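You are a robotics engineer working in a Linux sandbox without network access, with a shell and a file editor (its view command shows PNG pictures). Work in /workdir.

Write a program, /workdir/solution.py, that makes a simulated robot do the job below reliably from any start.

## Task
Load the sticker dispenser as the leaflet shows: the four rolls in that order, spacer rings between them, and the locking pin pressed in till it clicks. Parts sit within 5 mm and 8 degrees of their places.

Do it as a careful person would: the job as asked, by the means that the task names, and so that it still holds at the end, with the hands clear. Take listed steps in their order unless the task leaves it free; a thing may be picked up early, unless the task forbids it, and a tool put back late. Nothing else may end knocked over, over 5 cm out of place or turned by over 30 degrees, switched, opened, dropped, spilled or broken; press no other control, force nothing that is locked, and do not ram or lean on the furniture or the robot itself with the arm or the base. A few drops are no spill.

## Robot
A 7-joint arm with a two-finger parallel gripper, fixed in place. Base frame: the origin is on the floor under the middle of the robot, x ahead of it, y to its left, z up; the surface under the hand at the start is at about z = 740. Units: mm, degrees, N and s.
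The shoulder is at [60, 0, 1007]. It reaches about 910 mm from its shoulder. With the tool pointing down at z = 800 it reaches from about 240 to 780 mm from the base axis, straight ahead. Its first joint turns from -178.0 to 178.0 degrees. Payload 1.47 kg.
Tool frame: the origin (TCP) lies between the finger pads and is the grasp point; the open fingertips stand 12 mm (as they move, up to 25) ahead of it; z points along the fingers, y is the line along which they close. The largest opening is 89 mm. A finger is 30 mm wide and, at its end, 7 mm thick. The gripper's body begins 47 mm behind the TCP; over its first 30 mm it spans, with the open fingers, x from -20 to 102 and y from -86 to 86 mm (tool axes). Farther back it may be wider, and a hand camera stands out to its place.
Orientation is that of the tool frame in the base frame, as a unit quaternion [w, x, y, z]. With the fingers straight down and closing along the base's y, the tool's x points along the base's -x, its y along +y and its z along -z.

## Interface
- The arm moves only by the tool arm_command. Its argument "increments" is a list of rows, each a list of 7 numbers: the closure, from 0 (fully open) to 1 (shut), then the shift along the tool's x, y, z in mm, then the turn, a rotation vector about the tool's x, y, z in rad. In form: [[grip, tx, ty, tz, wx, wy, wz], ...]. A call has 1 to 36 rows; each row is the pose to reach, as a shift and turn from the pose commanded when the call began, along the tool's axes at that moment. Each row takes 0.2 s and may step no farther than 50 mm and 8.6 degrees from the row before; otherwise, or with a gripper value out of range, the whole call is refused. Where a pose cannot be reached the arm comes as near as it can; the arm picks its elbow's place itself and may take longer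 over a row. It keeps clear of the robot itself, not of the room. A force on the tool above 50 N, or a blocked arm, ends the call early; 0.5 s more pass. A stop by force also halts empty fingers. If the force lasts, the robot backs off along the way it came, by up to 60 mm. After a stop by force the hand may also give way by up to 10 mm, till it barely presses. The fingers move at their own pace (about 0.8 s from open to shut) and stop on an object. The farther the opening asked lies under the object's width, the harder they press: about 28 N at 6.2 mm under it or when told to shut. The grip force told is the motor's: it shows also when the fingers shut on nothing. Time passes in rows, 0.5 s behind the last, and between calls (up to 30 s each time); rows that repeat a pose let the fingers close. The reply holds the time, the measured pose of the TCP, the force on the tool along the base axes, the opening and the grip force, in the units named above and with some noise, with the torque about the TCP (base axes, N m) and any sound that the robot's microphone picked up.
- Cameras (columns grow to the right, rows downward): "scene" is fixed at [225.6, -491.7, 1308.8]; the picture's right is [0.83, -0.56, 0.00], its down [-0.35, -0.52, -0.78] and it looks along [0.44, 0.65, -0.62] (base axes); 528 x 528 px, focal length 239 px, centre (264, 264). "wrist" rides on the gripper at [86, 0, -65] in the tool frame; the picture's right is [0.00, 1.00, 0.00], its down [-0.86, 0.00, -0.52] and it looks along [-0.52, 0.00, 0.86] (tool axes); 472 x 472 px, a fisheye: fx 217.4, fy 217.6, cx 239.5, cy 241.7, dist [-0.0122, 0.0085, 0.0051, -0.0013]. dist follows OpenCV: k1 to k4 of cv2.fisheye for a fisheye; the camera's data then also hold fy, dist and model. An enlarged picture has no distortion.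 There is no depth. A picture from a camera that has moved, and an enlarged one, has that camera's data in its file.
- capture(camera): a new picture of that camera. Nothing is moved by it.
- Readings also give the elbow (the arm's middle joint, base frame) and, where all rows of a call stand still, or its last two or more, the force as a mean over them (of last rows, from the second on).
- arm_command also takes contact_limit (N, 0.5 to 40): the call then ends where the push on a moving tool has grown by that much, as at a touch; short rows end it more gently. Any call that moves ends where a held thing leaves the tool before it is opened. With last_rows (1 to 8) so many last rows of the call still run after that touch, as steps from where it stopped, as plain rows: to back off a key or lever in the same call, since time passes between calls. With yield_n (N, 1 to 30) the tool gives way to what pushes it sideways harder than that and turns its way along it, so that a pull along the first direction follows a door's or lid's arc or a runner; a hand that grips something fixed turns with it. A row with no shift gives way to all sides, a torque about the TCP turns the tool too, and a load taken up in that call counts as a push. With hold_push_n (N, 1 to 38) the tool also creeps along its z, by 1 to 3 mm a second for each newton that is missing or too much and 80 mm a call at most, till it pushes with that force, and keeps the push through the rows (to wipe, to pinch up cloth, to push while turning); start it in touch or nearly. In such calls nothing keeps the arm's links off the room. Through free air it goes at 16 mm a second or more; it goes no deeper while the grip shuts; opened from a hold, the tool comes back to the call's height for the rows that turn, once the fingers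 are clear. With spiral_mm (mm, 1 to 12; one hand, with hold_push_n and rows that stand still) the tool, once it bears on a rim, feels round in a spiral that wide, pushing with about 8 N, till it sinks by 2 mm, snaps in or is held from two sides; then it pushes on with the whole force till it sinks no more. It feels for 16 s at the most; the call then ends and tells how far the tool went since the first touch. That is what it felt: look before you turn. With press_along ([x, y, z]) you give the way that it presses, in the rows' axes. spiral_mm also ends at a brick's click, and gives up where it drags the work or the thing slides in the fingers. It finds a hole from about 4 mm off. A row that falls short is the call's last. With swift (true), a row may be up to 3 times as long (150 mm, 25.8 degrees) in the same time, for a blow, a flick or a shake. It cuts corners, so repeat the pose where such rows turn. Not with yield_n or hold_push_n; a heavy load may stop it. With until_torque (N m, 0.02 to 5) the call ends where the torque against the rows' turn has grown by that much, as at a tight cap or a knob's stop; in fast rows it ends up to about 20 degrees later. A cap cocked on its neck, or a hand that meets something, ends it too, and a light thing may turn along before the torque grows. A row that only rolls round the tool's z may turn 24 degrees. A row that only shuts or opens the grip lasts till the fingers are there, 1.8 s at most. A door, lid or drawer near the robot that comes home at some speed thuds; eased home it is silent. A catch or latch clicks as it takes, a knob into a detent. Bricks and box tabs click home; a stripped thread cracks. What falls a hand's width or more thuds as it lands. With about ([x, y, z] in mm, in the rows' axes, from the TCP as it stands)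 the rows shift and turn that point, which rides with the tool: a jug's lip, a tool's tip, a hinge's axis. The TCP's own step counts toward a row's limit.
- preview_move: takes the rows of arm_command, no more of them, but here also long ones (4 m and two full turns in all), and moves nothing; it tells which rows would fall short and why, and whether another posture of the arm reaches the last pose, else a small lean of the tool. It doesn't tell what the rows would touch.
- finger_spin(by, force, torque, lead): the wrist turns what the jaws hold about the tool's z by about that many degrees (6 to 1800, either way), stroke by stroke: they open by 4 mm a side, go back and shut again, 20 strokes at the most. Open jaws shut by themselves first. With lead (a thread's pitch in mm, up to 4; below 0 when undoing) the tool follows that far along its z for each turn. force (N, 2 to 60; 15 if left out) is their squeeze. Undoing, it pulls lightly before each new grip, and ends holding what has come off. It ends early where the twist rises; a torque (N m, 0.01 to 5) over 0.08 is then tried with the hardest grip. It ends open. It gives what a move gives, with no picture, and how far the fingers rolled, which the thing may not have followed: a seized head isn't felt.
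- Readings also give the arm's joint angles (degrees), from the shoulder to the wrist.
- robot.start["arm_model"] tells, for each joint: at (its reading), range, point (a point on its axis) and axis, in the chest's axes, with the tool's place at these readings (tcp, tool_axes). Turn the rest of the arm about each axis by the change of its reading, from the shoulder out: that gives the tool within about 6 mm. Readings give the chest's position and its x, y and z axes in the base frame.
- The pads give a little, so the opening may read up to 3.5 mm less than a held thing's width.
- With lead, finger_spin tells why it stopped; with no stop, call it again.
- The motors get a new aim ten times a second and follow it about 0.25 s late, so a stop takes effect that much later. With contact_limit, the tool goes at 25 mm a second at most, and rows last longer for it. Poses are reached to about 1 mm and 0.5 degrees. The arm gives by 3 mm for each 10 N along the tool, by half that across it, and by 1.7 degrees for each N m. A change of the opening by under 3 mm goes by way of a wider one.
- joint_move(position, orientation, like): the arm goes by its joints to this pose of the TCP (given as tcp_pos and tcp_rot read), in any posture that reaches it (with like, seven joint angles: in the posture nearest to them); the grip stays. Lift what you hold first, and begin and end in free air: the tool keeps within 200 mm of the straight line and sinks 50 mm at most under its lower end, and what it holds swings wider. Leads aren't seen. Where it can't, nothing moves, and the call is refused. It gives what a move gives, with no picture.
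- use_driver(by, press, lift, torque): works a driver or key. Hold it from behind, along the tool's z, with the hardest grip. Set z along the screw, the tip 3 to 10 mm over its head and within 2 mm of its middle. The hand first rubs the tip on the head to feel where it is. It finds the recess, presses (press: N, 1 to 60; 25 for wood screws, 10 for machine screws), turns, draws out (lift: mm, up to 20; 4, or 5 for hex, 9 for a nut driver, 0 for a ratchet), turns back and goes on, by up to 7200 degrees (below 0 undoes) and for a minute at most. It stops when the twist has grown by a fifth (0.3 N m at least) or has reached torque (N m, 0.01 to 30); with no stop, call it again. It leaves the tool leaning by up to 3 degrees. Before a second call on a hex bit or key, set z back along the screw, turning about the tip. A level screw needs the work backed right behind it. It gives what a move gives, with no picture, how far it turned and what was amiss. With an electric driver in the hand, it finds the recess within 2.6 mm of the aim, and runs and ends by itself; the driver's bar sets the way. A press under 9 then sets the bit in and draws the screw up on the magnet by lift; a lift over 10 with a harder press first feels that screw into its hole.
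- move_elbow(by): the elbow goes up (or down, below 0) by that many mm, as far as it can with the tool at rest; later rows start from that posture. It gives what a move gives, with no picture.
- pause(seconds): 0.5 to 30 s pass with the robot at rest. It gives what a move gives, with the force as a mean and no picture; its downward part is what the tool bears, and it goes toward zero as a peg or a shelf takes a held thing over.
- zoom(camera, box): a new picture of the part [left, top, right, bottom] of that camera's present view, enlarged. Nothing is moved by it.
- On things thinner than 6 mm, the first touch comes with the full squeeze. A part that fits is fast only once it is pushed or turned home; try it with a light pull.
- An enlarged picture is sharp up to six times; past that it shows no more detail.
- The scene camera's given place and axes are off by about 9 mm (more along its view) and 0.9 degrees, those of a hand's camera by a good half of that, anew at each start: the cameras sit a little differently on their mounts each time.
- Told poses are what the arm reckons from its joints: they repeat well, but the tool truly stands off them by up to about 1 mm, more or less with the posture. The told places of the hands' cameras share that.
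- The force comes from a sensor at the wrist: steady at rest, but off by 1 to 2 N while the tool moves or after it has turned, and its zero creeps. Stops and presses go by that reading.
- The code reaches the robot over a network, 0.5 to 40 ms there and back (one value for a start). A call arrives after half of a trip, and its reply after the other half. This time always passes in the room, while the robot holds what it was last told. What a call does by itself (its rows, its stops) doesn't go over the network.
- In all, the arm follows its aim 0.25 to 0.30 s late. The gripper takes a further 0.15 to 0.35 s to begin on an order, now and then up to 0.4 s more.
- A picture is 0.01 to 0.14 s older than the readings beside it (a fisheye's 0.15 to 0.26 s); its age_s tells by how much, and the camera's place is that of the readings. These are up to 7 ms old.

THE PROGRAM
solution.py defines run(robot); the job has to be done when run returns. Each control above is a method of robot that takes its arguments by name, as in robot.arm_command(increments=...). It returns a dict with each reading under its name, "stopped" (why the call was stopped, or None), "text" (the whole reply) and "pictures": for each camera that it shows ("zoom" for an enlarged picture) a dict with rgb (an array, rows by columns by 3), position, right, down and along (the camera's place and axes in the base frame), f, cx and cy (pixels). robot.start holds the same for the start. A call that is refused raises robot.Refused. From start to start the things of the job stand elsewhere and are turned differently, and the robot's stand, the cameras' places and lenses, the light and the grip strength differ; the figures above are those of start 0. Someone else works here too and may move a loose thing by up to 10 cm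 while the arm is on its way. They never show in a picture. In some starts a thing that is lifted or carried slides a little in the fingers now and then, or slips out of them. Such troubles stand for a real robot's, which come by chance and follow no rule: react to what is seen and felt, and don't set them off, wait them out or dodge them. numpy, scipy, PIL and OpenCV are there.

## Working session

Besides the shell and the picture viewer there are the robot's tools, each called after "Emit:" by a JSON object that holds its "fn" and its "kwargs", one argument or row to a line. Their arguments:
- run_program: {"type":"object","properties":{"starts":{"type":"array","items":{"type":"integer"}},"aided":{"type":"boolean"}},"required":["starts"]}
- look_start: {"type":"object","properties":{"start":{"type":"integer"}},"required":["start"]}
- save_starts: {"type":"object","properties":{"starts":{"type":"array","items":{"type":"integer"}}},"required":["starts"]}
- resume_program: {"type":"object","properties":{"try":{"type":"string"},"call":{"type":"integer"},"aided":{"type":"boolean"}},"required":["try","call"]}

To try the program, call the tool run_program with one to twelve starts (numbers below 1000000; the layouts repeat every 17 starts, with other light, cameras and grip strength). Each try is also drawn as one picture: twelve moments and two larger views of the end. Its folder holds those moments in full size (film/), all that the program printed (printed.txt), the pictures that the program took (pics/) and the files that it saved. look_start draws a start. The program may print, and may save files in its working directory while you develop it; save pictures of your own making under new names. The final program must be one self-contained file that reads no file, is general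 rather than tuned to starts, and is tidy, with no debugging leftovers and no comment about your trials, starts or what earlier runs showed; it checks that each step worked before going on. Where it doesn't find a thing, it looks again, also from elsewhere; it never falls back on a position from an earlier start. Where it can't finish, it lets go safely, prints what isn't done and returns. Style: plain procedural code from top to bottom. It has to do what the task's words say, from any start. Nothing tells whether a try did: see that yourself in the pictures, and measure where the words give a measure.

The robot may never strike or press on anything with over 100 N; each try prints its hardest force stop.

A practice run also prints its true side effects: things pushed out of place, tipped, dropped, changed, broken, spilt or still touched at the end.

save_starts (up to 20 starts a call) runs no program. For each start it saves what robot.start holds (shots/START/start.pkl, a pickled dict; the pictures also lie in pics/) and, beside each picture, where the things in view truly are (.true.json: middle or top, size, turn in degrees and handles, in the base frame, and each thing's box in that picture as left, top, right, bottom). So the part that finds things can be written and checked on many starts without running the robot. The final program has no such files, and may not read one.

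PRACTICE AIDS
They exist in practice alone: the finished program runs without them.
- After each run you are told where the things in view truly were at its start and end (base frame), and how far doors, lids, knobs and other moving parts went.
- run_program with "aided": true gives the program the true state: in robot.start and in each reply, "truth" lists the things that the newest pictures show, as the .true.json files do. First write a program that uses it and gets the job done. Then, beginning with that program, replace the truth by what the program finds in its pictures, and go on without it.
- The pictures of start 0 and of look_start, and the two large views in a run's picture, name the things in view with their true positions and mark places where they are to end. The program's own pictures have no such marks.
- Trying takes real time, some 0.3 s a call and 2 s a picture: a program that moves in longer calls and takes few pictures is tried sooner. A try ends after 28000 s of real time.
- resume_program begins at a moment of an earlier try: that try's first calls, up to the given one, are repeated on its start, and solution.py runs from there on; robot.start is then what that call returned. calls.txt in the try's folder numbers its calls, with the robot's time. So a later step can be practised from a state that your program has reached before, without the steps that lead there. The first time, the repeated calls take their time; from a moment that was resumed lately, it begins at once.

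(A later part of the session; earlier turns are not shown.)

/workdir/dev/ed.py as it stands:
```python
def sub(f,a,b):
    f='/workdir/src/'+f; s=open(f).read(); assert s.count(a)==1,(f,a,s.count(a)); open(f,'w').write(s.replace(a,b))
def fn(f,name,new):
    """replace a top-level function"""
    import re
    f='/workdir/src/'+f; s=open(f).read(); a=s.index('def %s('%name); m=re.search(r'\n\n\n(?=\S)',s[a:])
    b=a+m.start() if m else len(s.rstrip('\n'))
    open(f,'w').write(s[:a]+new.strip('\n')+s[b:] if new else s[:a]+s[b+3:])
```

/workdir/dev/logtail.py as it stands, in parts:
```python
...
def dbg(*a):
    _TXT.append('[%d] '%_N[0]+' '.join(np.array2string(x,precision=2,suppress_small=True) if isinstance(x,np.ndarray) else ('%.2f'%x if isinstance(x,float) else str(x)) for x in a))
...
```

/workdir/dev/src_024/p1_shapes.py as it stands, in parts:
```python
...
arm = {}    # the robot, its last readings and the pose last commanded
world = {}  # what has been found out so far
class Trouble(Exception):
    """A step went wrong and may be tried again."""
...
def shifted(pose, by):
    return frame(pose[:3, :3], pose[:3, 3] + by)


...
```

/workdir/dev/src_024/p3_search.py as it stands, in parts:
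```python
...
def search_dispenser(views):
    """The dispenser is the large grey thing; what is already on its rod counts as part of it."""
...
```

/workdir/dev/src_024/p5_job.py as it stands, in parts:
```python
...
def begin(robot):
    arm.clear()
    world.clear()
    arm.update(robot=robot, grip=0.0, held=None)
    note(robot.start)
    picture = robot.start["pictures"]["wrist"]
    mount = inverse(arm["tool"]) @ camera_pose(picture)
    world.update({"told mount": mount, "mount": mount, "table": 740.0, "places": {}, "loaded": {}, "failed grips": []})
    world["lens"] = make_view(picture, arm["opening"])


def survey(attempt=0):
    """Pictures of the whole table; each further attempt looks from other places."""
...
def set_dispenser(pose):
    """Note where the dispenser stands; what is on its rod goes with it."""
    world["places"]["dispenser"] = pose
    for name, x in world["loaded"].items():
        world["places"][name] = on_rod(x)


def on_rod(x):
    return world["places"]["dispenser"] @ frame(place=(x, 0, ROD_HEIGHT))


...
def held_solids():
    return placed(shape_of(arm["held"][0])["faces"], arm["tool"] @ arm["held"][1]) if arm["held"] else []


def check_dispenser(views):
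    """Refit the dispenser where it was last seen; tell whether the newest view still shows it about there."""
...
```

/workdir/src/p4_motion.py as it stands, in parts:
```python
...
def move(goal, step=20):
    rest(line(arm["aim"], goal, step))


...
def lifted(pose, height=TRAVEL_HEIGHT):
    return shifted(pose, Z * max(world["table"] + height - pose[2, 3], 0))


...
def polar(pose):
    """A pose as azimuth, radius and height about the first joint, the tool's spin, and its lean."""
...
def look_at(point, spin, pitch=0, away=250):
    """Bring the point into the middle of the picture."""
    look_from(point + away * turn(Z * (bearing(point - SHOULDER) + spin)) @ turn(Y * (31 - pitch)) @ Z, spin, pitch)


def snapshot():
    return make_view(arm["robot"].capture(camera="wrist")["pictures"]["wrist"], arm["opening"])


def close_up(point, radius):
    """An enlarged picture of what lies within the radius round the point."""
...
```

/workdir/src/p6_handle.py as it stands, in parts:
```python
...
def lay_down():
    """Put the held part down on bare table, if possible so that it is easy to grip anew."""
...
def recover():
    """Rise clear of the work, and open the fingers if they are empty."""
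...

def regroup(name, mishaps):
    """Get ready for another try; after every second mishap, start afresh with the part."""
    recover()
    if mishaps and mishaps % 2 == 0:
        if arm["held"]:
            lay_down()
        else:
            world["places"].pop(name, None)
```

```bash
cd /workdir; cat src/p7_load.py; cat dev/shift.py; cat dev/logtail.py; cat dev/ed.py
```

```text
# ---------------------------------------------------------------- rolls and rings onto the rod

def entry_of(name):
    return ROD_TIP + shape_of(name)["half"] + 12


def rod_pose(seat, x, roll):
    """The tool's pose with a disc at x on the rod."""
    return on_rod(x) @ frame(turn(X * roll)) @ inverse(seat)


def plan_threading(name, x, seat, spare):
    """The least roll about the rod at which the hand can push the disc to x, or nearly, and how far; or None."""
    opening = 2 * shape_of(name)["radius"] + 17
    leaflet = {"leaflet": world["places"]["leaflet"]}
    work = {key: world["places"][key] for key in ("dispenser", *world["loaded"])}
    for roll in (0, 8, -8, 16, -16, 24, -24, 32, -32) if is_square(seat) else ():
        start, stop = rod_pose(seat, entry_of(name), roll), None
        if start[2, 2] > -0.7 or not reachable(shifted(start, 50 * Z), spare):
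            continue
        for at in [*np.arange(entry_of(name), x + 12, -10), *np.arange(x + 12, x - 1, -1.5)]:
            way = way_out(rod_pose(seat, at, roll))
            if (clearance(way[0], opening, work) < 1.5 or not all(
                    reachable(pose, spare) and clearance(pose, opening, leaflet) > 8 + spare / 2 for pose in way[::2])):
                break
            stop = at
        if stop is not None and stop <= x + 12:
            return roll, stop
    return None


def thread_disc(name, x):
    """Carry the held disc to the rod's tip, line it up by sight and push it on; tell whether its seat allowed that."""
    entry = entry_of(name)
    for _ in range(3):
        threading = plan_threading(name, x, arm["held"][1], 0)
        if threading is None:
            return False
        travel(shifted(rod_pose(arm["held"][1], entry, threading[0]), 52 * Z))
        above = close_up(apply(on_rod(25), -40 * Z), 125)
        if check_dispenser([above]):
            break
        find_dispenser()
    threading = check_held() and plan_threading(name, x, arm["held"][1], 0)
    if not threading:
        return False
    roll, stop = threading
    world["at the rod"] = name
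    move(shifted(rod_pose(arm["held"][1], entry, roll), 45 * Z))
    if not feel(rod_pose(arm["held"][1], entry, roll), 8):
        raise Trouble("the way to the rod's tip is blocked")
    if not (check_held(solids_of("dispenser")) and check_dispenser([above, close_up(on_rod(30)[:3, 3], 90)])):
        raise Trouble(f"the part '{name}' is not lined up with the rod")
    start, end = (rod_pose(arm["held"][1], at, roll) for at in (entry, stop - 1))
    move(start)
    if stop - 1 + ease_in(end, -on_rod(0)[:3, 0], 8) > ROD_TIP - shape_of(name)["half"] - 7:
        feel(start, 8, tries=3)
        raise Trouble(f"the part '{name}' does not go on the rod")
    let_go()
    return True


def place_on_rod(name, x, view):
    """Where on the rod, from x out, the picture shows the disc; None if it does not."""
    shape, others = shape_of(name), solids_of(*others_than(name))
    pose = shifted(on_rod((x + ROD_TIP) / 2), -1.3 * Z)
    guesses = [shifted(on_rod(x), -1.3 * Z), sweep(shape, [pose], [((ROD_TIP - x) / 2 + 4) * pose[:3, 0]], 2, [view], others)[0][1]]
    share, fit = best_fit(shape, guesses, [view], (3, 2, 1.5, 1), (3, 1, 0.3, 0, 1.5, 1.5), others, pose[:3, :3], 0.4)
    score = rate(shape, fit, np.zeros((1, 3)), [view], 2, others)[0]
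    place = (inverse(on_rod(0)) @ fit)[:3, 3]
    #D dbg('on rod', name, share, score, place, x)
    return place[0] if share > 0.55 and score > 0.38 and place[0] > x - 5 and np.linalg.norm(place[1:]) < 5 else None


def view_rod(x, turned):
    """A picture of the rod round x, from its tip's side or turned from there, that shows the dispenser in its place."""
    for _ in range(3):
        middle, side = on_rod(x)[:3, 3], bearing(on_rod(0)[:, 0]) + turned
        look_from(middle + 170 * Z + 110 * heading(side), np.clip(wrap(side - bearing(middle - SHOULDER)), -120, 120))
        view = close_up(middle, 125)
        if check_dispenser([view]):
            return view
        find_dispenser()
    raise Trouble("the rod cannot be seen")


def look_at_rod(name, x):
    """The disc's place on the rod, or None if it is not seen there from any side."""
    places = (place_on_rod(name, x, view_rod((x + ROD_TIP) / 2, turned)) for turned in (0, 50, -50))
    return next((place for place in places if place is not None), None)


def push_home(name, at, x):
    """Grip a disc that hangs short of its place on the rod, and slide it there."""
    world["places"][name] = shifted(on_rod(at), -1.3 * Z)
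    grip = plan_grip(name, working_seats(name), lambda seat: plan_threading(name, x, seat, 0), others_than(name), [[]], 0)
    if grip is None:
        raise Trouble(f"the part '{name}' cannot be gripped on the rod")
    close_on(name, grip)
    ease_in(shifted(arm["aim"], (x - 1 - at) * on_rod(0)[:3, 0]), -on_rod(0)[:3, 0], 4)
    let_go()


def load_disc(name, x, order):
    """A disc may stay a little short of its place where the next one will push it on."""
    slack = 2.5 if name == order[-1] else 14
    for mishaps in range(14):
        try:
            regroup(name, mishaps)
            for _ in range(4):
                if not arm["held"] and world.get("at the rod") == name:
                    at = look_at_rod(name, x)
                    if at is not None and at < x + slack:
                        world["loaded"][name] = x
                        return set_dispenser(world["places"]["dispenser"])
                    if at is not None:
                        slack += 0.6
                        push_home(name, at, x)
                        continue
                    world["at the rod"] = None
                if not arm["held"]:
                    find_disc(name, order)
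                    pick_up(name, lambda seat, spare: plan_threading(name, x, seat, spare))
                if not thread_disc(name, x):
                    lay_down()
        except Trouble as trouble:
            print("Trying again:", trouble)
    raise Lost(f"the part '{name}' is not on the rod")


def places_on_rod(order):
    widths = np.array([12.0 if kind_of(name) == "ring" else 25.0 for name in order])
    return dict(zip(order, ROD_ROOT + np.cumsum(widths) - widths / 2))


# ---------------------------------------------------------------- the pin

def pin_in_hole(depth, spin=0):
    """The pin's pose with its tip that deep in the rod's hole."""
    return on_rod(ROD_HOLE) @ frame(turn(Z * spin) @ turn(Y * 90), Z * (ROD_RADIUS + PIN_TIP - depth))


def plan_pinning(seat, spare):
    """The turn about the hole at which the hand can start the pin in it, the camera best toward the rod's tip; or None."""
    def camera_side(spin):
        return abs(bearing((inverse(on_rod(ROD_HOLE)) @ pin_in_hole(0, spin) @ inverse(seat) @ world["mount"])[:3, 3]))

    if not is_square(seat) or apply(inverse(seat), hand_corners(18)[0])[:, 0].min() > HEAD_HALF - 6:
        return None
    for spin in sorted(range(0, 360, 12), key=camera_side):
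        way = way_out(pin_in_hole(PIN_START, spin) @ inverse(seat))
        way.append(shifted(way[0], (PIN_START + 45) * Z))
        if all(reachable(pose, spare) and clearance(pose, 36, others_than("pin")) > 3 + spare / 4 for pose in way):
            return spin
    return None


def start_pin():
    """Carry the held pin over the hole, line it up by sight and ease it in; tell whether its seat allowed that."""
    for _ in range(3):
        spin = plan_pinning(arm["held"][1], 0)
        if spin is None:
            return False
        travel(pin_in_hole(-45, spin) @ inverse(arm["held"][1]))
        above = close_up(apply(on_rod(40), -30 * Z), 110)
        if check_dispenser([above]):
            break
        find_dispenser()
    spin = plan_pinning(arm["held"][1], 0) if check_held() else None
    if spin is None:
        return False
    world["at the rod"] = "pin"
    move(pin_in_hole(-22, spin) @ inverse(arm["held"][1]))
    if not feel(pin_in_hole(-8, spin) @ inverse(arm["held"][1]), 5, 2.5):
        raise Trouble("the way to the hole is blocked")
    if not (check_held() and check_dispenser([above, close_up(pin_in_hole(PIN_TIP)[:3, 3], 45)])):
        raise Trouble("the pin is not lined up with the hole")
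    sight = unit((camera_of(arm) - pin_in_hole(0))[:3, 3] * [1, 1, 0])
    for toward, beside in (0, 0), (1.6, 0), (-1.6, 0), (3.2, 0), (-3.2, 0), (0, 1.6), (0, -1.6):
        hand = inverse(arm["held"][1])
        start, end = (shifted(pin_in_hole(depth, spin) @ hand, toward * sight + beside * np.cross(Z, sight))
                      for depth in (-4, PIN_START))
        move(start, 5)
        left = ease_in(end, -Z, 4)
        if left < 5:
            let_go()
            return True
        move(shifted(arm["aim"], (PIN_START + 4 - left) * Z), 5)
    raise Trouble("the pin does not go into its hole")


def pressing_pose(depth):
    """The tool's pose with the shut fingertips on the head of the pin at that depth."""
    top = apply(pin_in_hole(depth), -HEAD_HALF * X)
    azimuth, toward_tip = bearing(top - SHOULDER), bearing(on_rod(0)[:, 0])
    for lean, turned in product((0, 8, 16, 24), (60, -60, 90, -90, 30, -30, 0, 120, -120)):
        rotation = from_polar(azimuth, 0, 0, wrap(toward_tip + turned - azimuth), 0, -lean, 0)[:3, :3]
        tips = box((-12, 12), (-7, 7), (tip_reach(0),)) @ rotation.T
        pose = frame(rotation, top - tips[tips[:, 2] < tips[:, 2].min() + 1].mean(0))
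        if all(reachable(at, 8) and clearance(at, 0, others_than("pin")) > 6 for at in (shifted(pose, h * Z) for h in (-8, 50))):
            return pose
    raise Trouble("the pin's head is out of reach")


def press_pin():
    """Press on the pin's head with the shut fingertips till it clicks; tell whether it was there to be pressed home."""
    view_rod(ROD_HOLE, 0)
    home, arm["clicked"] = pressing_pose(PIN_HOME), False
    travel(shifted(home, 55 * Z))
    set_opening(0)
    for force in 14, 22, 32:
        move(shifted(home, 28 * Z))
        feel(shifted(home, -min(0.7 * force, 16) * Z), force, 1.5, 1)
        short = (arm["tool"] - home)[2, 3]
        #D dbg('press', float(short), arm["force"], arm["clicked"])
        if arm["clicked"] or short < -3 or short < 1.5 and force > 20:
            move(shifted(home, 55 * Z))
            return arm["clicked"] or short >= -3
    raise Trouble("the pin did not click home")


def load_pin():
    for mishaps in range(14):
        try:
            regroup("pin", mishaps)
            for _ in range(4):
                if not arm["held"] and world.get("at the rod") == "pin":
                    if press_pin():
                        return
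                    world["at the rod"] = None
                    raise Trouble("the pin is not in its hole")
                if not arm["held"]:
                    find_pin()
                    pick_up("pin", plan_pinning)
                if not start_pin():
                    lay_down()
        except Trouble as trouble:
            print("Trying again:", trouble)
    raise Lost("the pin is not home")


# ---------------------------------------------------------------- the job

def stand_down():
    """Put down what is still held, and leave the hand well clear."""
    for _ in range(3):
        try:
            recover()
            if arm["held"]:
                lay_down()
            return move(lifted(arm["aim"], TRAVEL_HEIGHT + 70))
        except (Trouble, arm["robot"].Refused) as trouble:
            print("While clearing the hand:", trouble)


def run(robot):
    begin(robot)
    missing = ["the rolls", "the spacer rings", "pin"]
    try:
        unfold(survey_pose(-80 if polar(arm["aim"])[0] < -20 else 40))
        order = get_bearings()
        missing = order + ["pin"]
        for name, x in places_on_rod(order).items():
            load_disc(name, x, order)
            missing.remove(name)
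        load_pin()
        print("Done:", ", ".join(order), "and the pin are in place.")
    except (Lost, Trouble, robot.Refused) as trouble:
        print(f"Not done: {trouble}. Still to be put on: {', '.join(missing)}.")
    stand_down()


# ---- practice only: make the believed place of a thing wrong, as if it had been moved
_S={'rng':None,'n':0,'seen':set()}
def _wrong(pose):
    r=_S['rng']; d=heading(r.uniform(0,360))*r.uniform(12,100); dbg('SHIFT',d)
    return frame(turn(Z*r.uniform(-15,15))@pose[:3,:3],pose[:3,3]+d)
def _hook(fname,what,p):
    old=globals()[fname]
    def new(*a):
        if _S['rng'] is None: _S['rng']=np.random.default_rng(int(arm['robot'].start['pictures']['wrist']['rgb'].sum()))
        if _N[0]>900: raise Lost('cap')
        key=fname,a[0] if a else 'pin'
        if key not in _S['seen'] and _S['rng'].random()<p:
            dbg('HOOK',key)
            if what=='dispenser': set_dispenser(_wrong(world['places']['dispenser']))
            elif a[0] in world['places']: world['places'][a[0]]=_wrong(world['places'][a[0]])
        _S['seen'].add(key)
        return old(*a)
    globals()[fname]=new
for _f,_w,_p in ('thread_disc','dispenser',.3),('look_at_rod','dispenser',.15),('start_pin','dispenser',.7),('press_pin','dispenser',.5),('pick_up','part',.3),('find_disc','part',.2): _hook(_f,_w,_p)


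# ---- dev logging
import pickle as _pk, sys as _sys, time as _time, traceback as _tb
_LOG=[]; _TXT=[]; _N=[0]; _TAG=['']; _TRUTH=[None]
def dbg(*a):
    _TXT.append('[%d] '%_N[0]+' '.join(np.array2string(x,precision=2,suppress_small=True) if isinstance(x,np.ndarray) else ('%.2f'%x if isinstance(x,float) else str(x)) for x in a))
_print=print
def print(*a):
    dbg('PRINT',*a)
    if '_inject' not in globals(): _print(*a)
class _Proxy:
    def __init__(s,r): s.r=r; s.start=r.start; s.Refused=r.Refused; _TRUTH[0]=r.start.get('truth')
    def __getattr__(s,n):
        def f(**kw):
            fr=_sys._getframe(1); names=[]
            while fr and len(names)<7 and fr.f_code.co_name!='run': names.append(fr.f_code.co_name); fr=fr.f_back
            if n=='arm_command' and '_inject' in globals(): kw=_inject(kw)
            rep=getattr(s.r,n)(**kw); _N[0]+=1
            if rep.get('truth'): _TRUTH[0]=rep['truth']
            e={k:v for k,v in rep.items() if k not in('pictures','text')}
            e.update(n=_N[0],call=n,stack=names,tag=_TAG[0],pics={k:{a:b for a,b in p.items() if a!='rgb'} for k,p in rep.get('pictures',{}).items()},opening=arm.get('opening'),mount=world.get('mount'),places=dict(world.get('places',{})),table=world.get('table'),held=arm.get('held'),kw=kw)
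            _LOG.append(e)
            if 'tcp_pos' in rep: dbg(n,'<'.join(names[1:5]),len(kw.get('increments',[])),rep['tcp_pos'],'F',rep['wrist_force'],'w',rep['grip_width'],'J',[round(j) for j in rep['joint angles']],rep.get('heard') or '',(rep['stopped'] or '')[:90])
            else: dbg(n,'<'.join(names[1:5]))
            return rep
        return f
_run=run
def run(robot):
    t0=_time.process_time()
    try: _run(_Proxy(robot))
    except Exception: _TXT.append(_tb.format_exc()); _print(_tb.format_exc()[-600:])
    finally:
        _TXT.append('cpu %.1f'%(_time.process_time()-t0))
        _pk.dump({'log':_LOG,'told':world.get('told mount'),'table colour':world.get('table colour'),'start':{k:v for k,v in robot.start.items() if k!='pictures'}},open('log2.pkl','wb')); open('mylog.txt','w').write('\n'.join(_TXT)+'\n')
def sub(f,a,b):
    f='/workdir/src/'+f; s=open(f).read(); assert s.count(a)==1,(f,a,s.count(a)); open(f,'w').write(s.replace(a,b))
def fn(f,name,new):
    """replace a top-level function"""
    import re
    f='/workdir/src/'+f; s=open(f).read(); a=s.index('def %s('%name); m=re.search(r'\n\n\n(?=\S)',s[a:])
    b=a+m.start() if m else len(s.rstrip('\n'))
    open(f,'w').write(s[:a]+new.strip('\n')+s[b:] if new else s[:a]+s[b+3:])
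```

```bash
cd /workdir; cat > /tmp/e1.py <<'EOF'
exec(open('/workdir/dev/ed.py').read())
fn('p5_job.py','find_dispenser','''
def look_round(point):
    """Wide pictures of what stands round a point, from two sides."""
    views = []
    for spin in (-50, 50)[::1 if polar(arm["aim"])[3] < 0 else -1]:
        look_at(point, spin, 12, 260)
        views.append(snapshot())
        views[-1]["hand"] += held_solids()
    return views


def find_dispenser():
    """Search for a dispenser that has been moved: round its last place and, if the hand is empty, over the whole table."""
    world["dispenser in doubt"] = True
    move(lifted(arm["aim"]))
    for attempt in range(1 if arm["held"] else 4):
        share, pose = search_dispenser(survey(attempt) if attempt else look_round(on_rod(0)[:3, 3] - 35 * Z))
        #D dbg('found dispenser', share, pose if pose is None else pose[:3, 3])
        if share > 0.3:
            set_dispenser(shifted(pose, Z * (world["table"] - pose[2, 3])))
            look_at(pose[:3, 3] + 40 * Z, 0, 24, 260)
            if check_dispenser([close_up(pose[:3, 3] + 40 * Z, 155)]):
                world["dispenser in doubt"] = False
                return
    raise Trouble("the dispenser is not where it was")
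''')
fn('p6_handle.py','regroup','''
def regroup(name, mishaps):
    """Get ready for another try; after every second mishap, start afresh with the part."""
    recover()
    afresh = mishaps and mishaps % 2 == 0
    if arm["held"] and (afresh or world["dispenser in doubt"]):
        lay_down()
    elif afresh:
        world["places"].pop(name, None)
    if world["dispenser in doubt"]:
        find_dispenser()
''')
sub('p5_job.py','''    world.update({"told mount": mount, "mount": mount, "table": 740.0, "places": {}, "loaded": {}, "failed grips": []})
''','''    world.update({"told mount": mount, "mount": mount, "table": 740.0, "places": {}, "loaded": {}, "failed grips": [],
                  "at the rod": None, "dispenser in doubt": False})
''')
EOF
python3 /tmp/e1.py; sed -i 's/world.get("at the rod")/world["at the rod"]/' src/p7_load.py; grep -n "at the rod" src/*.py; dev/build.sh log dev/shift.py; cat dev/moved.py; cat dev/rep.py; ls
```

```text
src/p5_job.py:11:                  "at the rod": None, "dispenser in doubt": False})
src/p7_load.py:48:    world["at the rod"] = name
src/p7_load.py:111:                if not arm["held"] and world["at the rod"] == name:
src/p7_load.py:120:                    world["at the rod"] = None
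src/p7_load.py:172:    world["at the rod"] = "pin"
src/p7_load.py:227:                if not arm["held"] and world["at the rod"] == "pin":
src/p7_load.py:230:                    world["at the rod"] = None
1808 solution.py
import pickle,numpy as np,glob,sys
for run in sorted(sum((glob.glob('/workdir/runs/%s*'%r) for r in sys.argv[1:]),[])):
    D=pickle.load(open(run+'/log2.pkl','rb')); last={}
    for e in D['log']:
        for t in e.get('truth') or []:
            k=t['name']
            if 'cradle' in k or 'dispenser' in k or 'leaflet' in k:
                c=np.array(t['centre'])
                if k in last and np.linalg.norm(c-last[k])>3.5: print(run[-12:],e['n'],k,e['stack'][2:6],c-last[k]); last[k]=c
                last.setdefault(k,c)
import sys,re,pickle,numpy as np
for run in sys.argv[1:]:
    D=pickle.load(open(f'/workdir/runs/{run}/log2.pkl','rb')); L={e['n']:e for e in D['log']}; print('\n==',run)
    def truth(n,key):
        y=[]
        for k in range(n,n+22):
            e=L.get(k)
            y=[(*[int(c) for c in t['centre']],t.get('tilt')) for t in (e and e.get('truth') or []) if key in t['name'] and 'cradle' not in t['name']]
            y=[t for t in y if not (key=='ring' and (t[2] in (776,777,813,814) and t[3]==90))]
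            if y and k>n+3: break
        return y
    disp=None
    for e in D['log']:
        for t in e.get('truth') or []:
            if 'dispenser' in t['name']:
                if disp is not None and np.linalg.norm(np.subtract(t['centre'],disp))>4: print(e['n'],'DISPENSER MOVED',t['centre'],e['stack'][2:6])
                if disp is None or np.linalg.norm(np.subtract(t['centre'],disp))>4: disp=t['centre']
    for l in open(f'/workdir/runs/{run}/mylog.txt'):
        m=re.match(r'\[(\d+)\] (.*)',l.rstrip())
        if not m: continue
        n,t=int(m[1]),re.sub(r'(\d\.\d)\d+',r'\1',re.sub(r'\s+',' ',m[2]))
        if t.startswith(('SHIFT','HOOK','DROP','LOST','NO GOOD')): print(n,t,end='; ')
        elif t.startswith('PRINT'):
            t=t.replace('PRINT Trying again: ','!').replace('the part ','').replace(' has slipped out of the fingers',' slipped')
            if 'slipped' in t:
                e=L[n]; t+=f" @{'<'.join(e['stack'][2:5])} {[int(c) for c in e['tcp_pos']]} -> {truth(n+1,re.search(chr(39)+'([a-z]+)',t)[1])}"
            print(n,t[:190])
        elif t.startswith('arm_command set_opening<let_go<lay_down') and 'w 88' in t: print(n,'laid',end='; ')
dev
pics
runs
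shots
solution.py
src
start0
```

Emit:
{"fn": "run_program", "kwargs": {
  "starts": [112,113,114,115],
  "aided": true
}}

```text
start 112: the program ran to its end; ended at 1060 s after 487 calls; force stops 0; side effects: none; picture: runs/026_start112/film.png
truly, at the start (base frame, mm): sticker dispenser middle [407.0, -355.0, 794.0], turned -108.0 degrees; blue sticker roll middle [219.0, -606.0, 775.0], turned 123.0 degrees; spacer ring middle [682.0, -218.0, 777.0], turned -13.0 degrees; red sticker roll middle [319.0, -541.0, 775.0], turned 123.0 degrees; spacer ring middle [670.0, -271.0, 777.0], turned -13.0 degrees; yellow sticker roll middle [168.0, -639.0, 775.0], turned 123.0 degrees; spacer ring middle [657.0, -325.0, 777.0], turned -13.0 degrees; green sticker roll middle [269.0, -573.0, 775.0], turned 123.0 degrees; locking pin middle [149.0, -672.0, 758.0], turned -167.0 degrees
truly, at the end (base frame, mm): sticker dispenser middle [407.0, -355.0, 794.0], turned -108.0 degrees; blue sticker roll middle [434.0, -270.0, 814.0], turned -18.0 degrees; spacer ring middle [406.0, -358.0, 814.0], turned -18.0 degrees; red sticker roll middle [423.0, -305.0, 814.0], turned -18.0 degrees; spacer ring middle [417.0, -323.0, 814.0], turned -18.0 degrees; yellow sticker roll middle [411.0, -340.0, 814.0], turned -18.0 degrees; spacer ring middle [429.0, -287.0, 814.0], turned 162.0 degrees; green sticker roll middle [400.0, -375.0, 814.0], turned -18.0 degrees; locking pin middle [394.0, -395.0, 831.0], turned -172.0 degrees; leaflet middle [529.0, -666.0, 873.0], turned -142.0 degrees; roll cradle middle [212.0, -616.0, 759.0], turned -151.0 degrees; spacer cradle middle [670.0, -272.0, 747.0], turned -103.0 degrees
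Trying again: there is no way to grip the part 'blue'
Trying again: the last look does not show the part 'red'
Trying again: the last look does not show the part 'ring 3'
Trying again: the last look does not show the part 'pin'
Done: blue, ring 1, red, ring 2, yellow, ring 3, green and the pin are in place.

start 113: the program ran to its end; ended at 891 s after 464 calls; force stops 0; side effects: none; picture: runs/026_start113/film.png
truly, at the start (base frame, mm): sticker dispenser middle [532.0, 9.0, 794.0], turned 34.0 degrees; blue sticker roll middle [510.0, -318.0, 775.0], turned -159.0 degrees; spacer ring middle [409.0, 283.0, 777.0], turned 36.0 degrees; red sticker roll middle [466.0, -207.0, 775.0], turned -159.0 degrees; spacer ring middle [442.0, 239.0, 777.0], turned 36.0 degrees; yellow sticker roll middle [532.0, -374.0, 775.0], turned -159.0 degrees; spacer ring middle [474.0, 195.0, 777.0], turned 36.0 degrees; green sticker roll middle [488.0, -263.0, 775.0], turned -159.0 degrees; locking pin middle [579.0, -428.0, 754.0], turned 35.0 degrees; spacer cradle middle [442.0, 239.0, 747.0], turned -54.0 degrees
truly, at the end (base frame, mm): sticker dispenser middle [532.0, 9.0, 794.0], turned 34.0 degrees; blue sticker roll middle [458.0, -41.0, 814.0], turned 124.0 degrees; spacer ring middle [535.0, 11.0, 814.0], turned 124.0 degrees; red sticker roll middle [489.0, -20.0, 814.0], turned -56.0 degrees; spacer ring middle [504.0, -10.0, 814.0], turned -56.0 degrees; yellow sticker roll middle [520.0, 1.0, 814.0], turned -56.0 degrees; spacer ring middle [474.0, -30.0, 814.0], turned -56.0 degrees; green sticker roll middle [550.0, 22.0, 814.0], turned -56.0 degrees; locking pin middle [567.0, 33.0, 831.0], turned -23.0 degrees;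 leaflet middle [829.0, -73.0, 873.0], turned -83.0 degrees; spacer cradle middle [445.0, 241.0, 747.0], turned -52.0 degrees; roll cradle middle [506.0, -309.0, 759.0], turned -69.0 degrees
Trying again: the last look does not show the part 'ring 3'
Trying again: the last look does not show the part 'green'
Trying again: the last look does not show the part 'pin'
Done: blue, ring 1, red, ring 2, yellow, ring 3, green and the pin are in place.

start 114: the program ran to its end; ended at 1685 s after 830 calls; force stops 0; side effects: none; picture: runs/026_start114/film.png
truly, at the start (base frame, mm): sticker dispenser middle [580.0, -381.0, 794.0], turned -8.0 degrees; blue sticker roll middle [340.0, -625.0, 775.0], turned 116.0 degrees; spacer ring middle [705.0, -71.0, 777.0], turned -9.0 degrees; red sticker roll middle [448.0, -573.0, 775.0], turned 116.0 degrees; spacer ring middle [697.0, -126.0, 777.0], turned -9.0 degrees; yellow sticker roll middle [286.0, -651.0, 775.0], turned 116.0 degrees; spacer ring middle [688.0, -180.0, 777.0], turned -9.0 degrees; green sticker roll middle [394.0, -599.0, 775.0], turned 116.0 degrees; locking pin middle [224.0, -705.0, 771.0], turned 14.0 degrees; spacer cradle middle [697.0, -126.0, 747.0], turned -99.0 degrees
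truly, at the end (base frame, mm): sticker dispenser middle [580.0, -381.0, 794.0], turned -8.0 degrees; blue sticker roll middle [492.0, -368.0, 814.0], turned -98.0 degrees; spacer ring middle [583.0, -381.0, 814.0], turned -98.0 degrees; red sticker roll middle [528.0, -373.0, 814.0], turned -98.0 degrees; spacer ring middle [547.0, -376.0, 814.0], turned 82.0 degrees; yellow sticker roll middle [565.0, -378.0, 814.0], turned 82.0 degrees; spacer ring middle [510.0, -370.0, 814.0], turned -98.0 degrees; green sticker roll middle [602.0, -384.0, 814.0], turned 82.0 degrees; locking pin middle [622.0, -387.0, 831.0], turned 106.0 degrees; leaflet middle [727.0, -623.0, 873.0], turned -127.0 degrees; spacer cradle middle [699.0, -126.0, 747.0], turned -98.0 degrees; roll cradle middle [349.0, -621.0, 759.0], turned -154.0 degrees
Trying again: the last look does not show the part 'ring 1'
Trying again: the last look does not show the part 'red'
Trying again: the dispenser is not where it was
Trying again: the part 'ring 2' has slipped out of the fingers
Trying again: something is in the fingers' way to the part 'ring 2'
Trying again: something is in the fingers' way to the part 'ring 2'
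Trying again: something is in the fingers' way to the part 'ring 2'
Trying again: something holds back the part 'ring 2'
Trying again: something is in the fingers' way to the part 'ring 2'
Trying again: something is in the fingers' way to the part 'ring 2'
Trying again: the last look does not show the part 'ring 3'
Done: blue, ring 1, red, ring 2, yellow, ring 3, green and the pin are in place.

start 115: the program ran to its end; ended at 989 s after 499 calls; force stops 0; side effects: none; picture: runs/026_start115/film.png
truly, at the start (base frame, mm): sticker dispenser middle [623.0, 78.0, 794.0], turned -146.0 degrees; blue sticker roll middle [641.0, -231.0, 775.0], turned -164.0 degrees; spacer ring middle [512.0, 409.0, 777.0], turned -15.0 degrees; red sticker roll middle [607.0, -116.0, 775.0], turned -164.0 degrees; spacer ring middle [498.0, 356.0, 777.0], turned -15.0 degrees; yellow sticker roll middle [658.0, -289.0, 775.0], turned -164.0 degrees; spacer ring middle [484.0, 303.0, 777.0], turned -15.0 degrees; green sticker roll middle [624.0, -174.0, 775.0], turned -164.0 degrees; locking pin middle [674.0, -344.0, 782.0], turned -74.0 degrees; roll cradle middle [638.0, -222.0, 759.0], turned -74.0 degrees
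truly, at the end (base frame, mm): sticker dispenser middle [623.0, 78.0, 794.0], turned -146.0 degrees; blue sticker roll middle [697.0, 128.0, 814.0], turned -56.0 degrees; spacer ring middle [621.0, 76.0, 814.0], turned 124.0 degrees; red sticker roll middle [667.0, 107.0, 814.0], turned 124.0 degrees; spacer ring middle [651.0, 97.0, 814.0], turned 124.0 degrees; yellow sticker roll middle [636.0, 87.0, 814.0], turned -56.0 degrees; spacer ring middle [682.0, 118.0, 814.0], turned 124.0 degrees; green sticker roll middle [605.0, 66.0, 814.0], turned -56.0 degrees; locking pin middle [589.0, 54.0, 831.0], turned -129.0 degrees; leaflet middle [901.0, 127.0, 873.0], turned -89.0 degrees; roll cradle middle [638.0, -222.0, 759.0], turned -73.0 degrees; spacer cradle middle [497.0, 356.0, 747.0], turned -105.0 degrees
Trying again: the part 'blue' has slipped out of the fingers
Trying again: the last look does not show the part 'ring 1'
Trying again: the last look does not show the part 'red'
Trying again: the last look does not show the part 'ring 2'
Trying again: the part 'yellow' has slipped out of the fingers
Done: blue, ring 1, red, ring 2, yellow, ring 3, green and the pin are in place.
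```

```bash
cd /workdir; python3 dev/rep.py 026_start112 026_start113 026_start114 026_start115; grep -h "found dispenser" runs/026*/mylog.txt
```

```text
== 026_start112
34 HOOK ('pick_up', 'blue'); 34 SHIFT [54.7 37.9 0. ]; 34 !there is no way to grip 'blue'
87 HOOK ('find_disc', 'ring 1'); 87 SHIFT [ 83.7 -11.5 0. ]; 138 HOOK ('pick_up', 'red'); 138 SHIFT [ -9.0 -75.8 0. ]; 143 !the last look does not show 'red'
236 HOOK ('thread_disc', 'yellow'); 236 SHIFT [ 20.9 -11.1 0. ]; 272 HOOK ('pick_up', 'ring 3'); 272 SHIFT [-54.8 -47.8 0. ]; 277 !the last look does not show 'ring 3'
307 HOOK ('thread_disc', 'ring 3'); 307 SHIFT [73.5 24.8 0. ]; 330 HOOK ('find_disc', 'green'); 330 SHIFT [-81.3 38.3 0. ]; 399 HOOK ('pick_up', 'pin'); 399 SHIFT [-48.7 18.9 0. ]; 404 !the last look does not show 'pin'
426 HOOK ('start_pin', 'pin'); 426 SHIFT [ 64.1 -32.5 0. ]; 433 laid; 468 HOOK ('press_pin', 'pin'); 468 SHIFT [12.2 51.2 0. ]; 484 PRINT Done: blue, ring 1, red, ring 2, yellow, ring 3, green and the pin are in place.

== 026_start113
55 HOOK ('look_at_rod', 'blue'); 55 SHIFT [-68.4 -14.9 0. ]; 70 HOOK ('pick_up', 'ring 1'); 70 SHIFT [ 25.5 -13.4 0. ]; 78 HOOK ('thread_disc', 'ring 1'); 78 SHIFT [-18.7 -25.3 0. ]; 97 laid; 165 HOOK ('look_at_rod', 'red'); 165 SHIFT [ 35. -69.4 0. ]; 234 HOOK ('look_at_rod', 'yellow'); 234 SHIFT [-68.0 65.0 0. ]; 249 HOOK ('pick_up', 'ring 3'); 249 SHIFT [-25.1 31.8 0. ]; 254 !the last look does not show 'ring 3'
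272 HOOK ('thread_disc', 'ring 3'); 272 SHIFT [15.4 63.5 0. ]; 304 HOOK ('pick_up', 'green'); 304 SHIFT [ 40. -34.9 0. ]; 309 !the last look does not show 'green'
331 HOOK ('thread_disc', 'green'); 331 SHIFT [53.8 49.4 0. ]; 373 HOOK ('pick_up', 'pin'); 373 SHIFT [-9.1 37.6 0. ]; 378 !the last look does not show 'pin'
400 HOOK ('start_pin', 'pin'); 400 SHIFT [12.4 36.6 0. ]; 409 laid; 461 PRINT Done: blue, ring 1, red, ring 2, yellow, ring 3, green and the pin are in place.

== 026_start114
32 HOOK ('find_disc', 'blue'); 32 SHIFT [ 40.8 -30.2 0. ]; 71 HOOK ('pick_up', 'ring 1'); 71 SHIFT [27.6 -5. 0. ]; 76 !the last look does not show 'ring 1'
108 HOOK ('look_at_rod', 'ring 1'); 108 SHIFT [ 33.2 -17.3 0. ]; 119 HOOK ('find_disc', 'red'); 119 SHIFT [-10.0 57.3 0. ]; 144 HOOK ('pick_up', 'red'); 144 SHIFT [-69.8 53.0 0. ]; 149 !the last look does not show 'red'
184 HOOK ('thread_disc', 'red'); 184 SHIFT [ 64.5 -45.4 0. ]; 191 laid; 203 NO GOOD WAY 36 33 195 -1.8; 210 !the dispenser is not where it was
217 laid; 265 HOOK ('thread_disc', 'ring 2'); 265 SHIFT [41.4 5.2 0. ]; 274 laid; 293 !'ring 2' slipped @travel<thread_disc<new [671, -418, 900] -> [(562, -426, 759, 180)]
320 !something is in the fingers' way to 'ring 2'
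347 !something is in the fingers' way to 'ring 2'
364 !something is in the fingers' way to 'ring 2'
398 !something holds back 'ring 2'
413 !something is in the fingers' way to 'ring 2'
438 !something is in the fingers' way to 'ring 2'
462 laid; 483 laid; 535 HOOK ('thread_disc', 'yellow'); 535 SHIFT [56.8 21.8 0. ]; 542 laid; 588 HOOK ('pick_up', 'ring 3'); 588 SHIFT [ 2.3 18.6 0. ]; 593 !the last look does not show 'ring 3'
609 HOOK ('thread_disc', 'ring 3'); 609 SHIFT [ -0.6 -53.9 0. ]; 616 laid; 652 HOOK ('look_at_rod', 'ring 3'); 652 SHIFT [-64.6 -5.6 0. ]; 689 HOOK ('look_at_rod', 'green'); 689 SHIFT [-47.3 -6.0 0. ]; 770 HOOK ('start_pin', 'pin'); 770 SHIFT [ -3.0 -38.7 0. ]; 811 HOOK ('press_pin', 'pin'); 811 SHIFT [79.8 54.6 0. ]; 827 PRINT Done: blue, ring 1, red, ring 2, yellow, ring 3, green and the pin are in place.

== 026_start115
32 HOOK ('pick_up', 'blue'); 32 SHIFT [ 3.6 -22.2 0. ]; 50 laid; 65 !'blue' slipped @travel<thread_disc<new [550, 28, 869] -> [(533, 47, 780, 90)]
113 HOOK ('pick_up', 'ring 1'); 113 SHIFT [56.8 68.2 0. ]; 118 !the last look does not show 'ring 1'
182 HOOK ('pick_up', 'red'); 182 SHIFT [ 33.0 -43.5 0. ]; 187 !the last look does not show 'red'
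230 HOOK ('pick_up', 'ring 2'); 230 SHIFT [69.5 35.8 0. ]; 235 !the last look does not show 'ring 2'
302 HOOK ('thread_disc', 'yellow'); 302 SHIFT [ 13.9 -89.7 0. ]; 303 !'yellow' slipped @travel<thread_disc<new [469, -67, 867] -> [(465, -110, 767, 90)]
368 HOOK ('thread_disc', 'ring 3'); 368 SHIFT [ 2.8 90.4 0. ]; 397 HOOK ('look_at_rod', 'ring 3'); 397 SHIFT [-30.4 8.4 0. ]; 466 HOOK ('start_pin', 'pin'); 466 SHIFT [-31.9 21.5 0. ]; 496 PRINT Done: blue, ring 1, red, ring 2, yellow, ring 3, green and the pin are in place.
[248] found dispenser 0.69 [ 406.65 -355.65  739.38]
[314] found dispenser 0.62 [ 407.29 -355.9   741.27]
[454] found dispenser 0.7264648 [ 405.78 -353.87  737.86]
[475] found dispenser 0.8093716 [ 406.67 -355.89  740.34]
[62] found dispenser 0.9130353 [531.59  10.26 739.68]
[85] found dispenser 0.82 [532.06  10.82 740.16]
[172] found dispenser 0.75882936 [531.93  10.58 739.59]
[241] found dispenser 0.8914931 [532.03  10.34 740.31]
[282] found dispenser 0.57 [532.17  10.53 739.7 ]
[338] found dispenser 0.54 [532.77  10.92 739.68]
[436] found dispenser 0.69 [531.86  10.15 739.05]
[115] found dispenser 0.78272015 [ 580.79 -381.94  739.11]
[210] found dispenser 0.25 [ 612.66 -385.87  738.24]
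[224] found dispenser 0.68 [ 580.11 -381.44  737.71]
[504] found dispenser 0.78 [ 581.27 -381.78  739.54]
[563] found dispenser 0.65 [ 581.3  -381.87  739.68]
[635] found dispenser 0.8329322 [ 581.06 -381.68  739.24]
[659] found dispenser 0.77471656 [ 580.81 -381.71  739.33]
[696] found dispenser 0.4708679 [ 617.36 -387.    739.79]
[710] found dispenser 0.6166081 [ 617.8  -387.2   740.36]
[723] found dispenser 0.5958122 [ 617.84 -387.31  740.  ]
[737] found dispenser 0.8340509 [ 581.18 -382.31  739.01]
[777] found dispenser 0.8063923 [ 580.5  -381.63  738.53]
[818] found dispenser 0.7430978 [ 580.5  -381.48  738.69]
[340] found dispenser 0.75 [623.25  77.83 739.87]
[377] found dispenser 0.54 [622.05  77.58 739.72]
[406] found dispenser 0.7303394 [623.15  77.87 739.06]
[473] found dispenser 0.6423807 [623.08  77.36 739.84]
```

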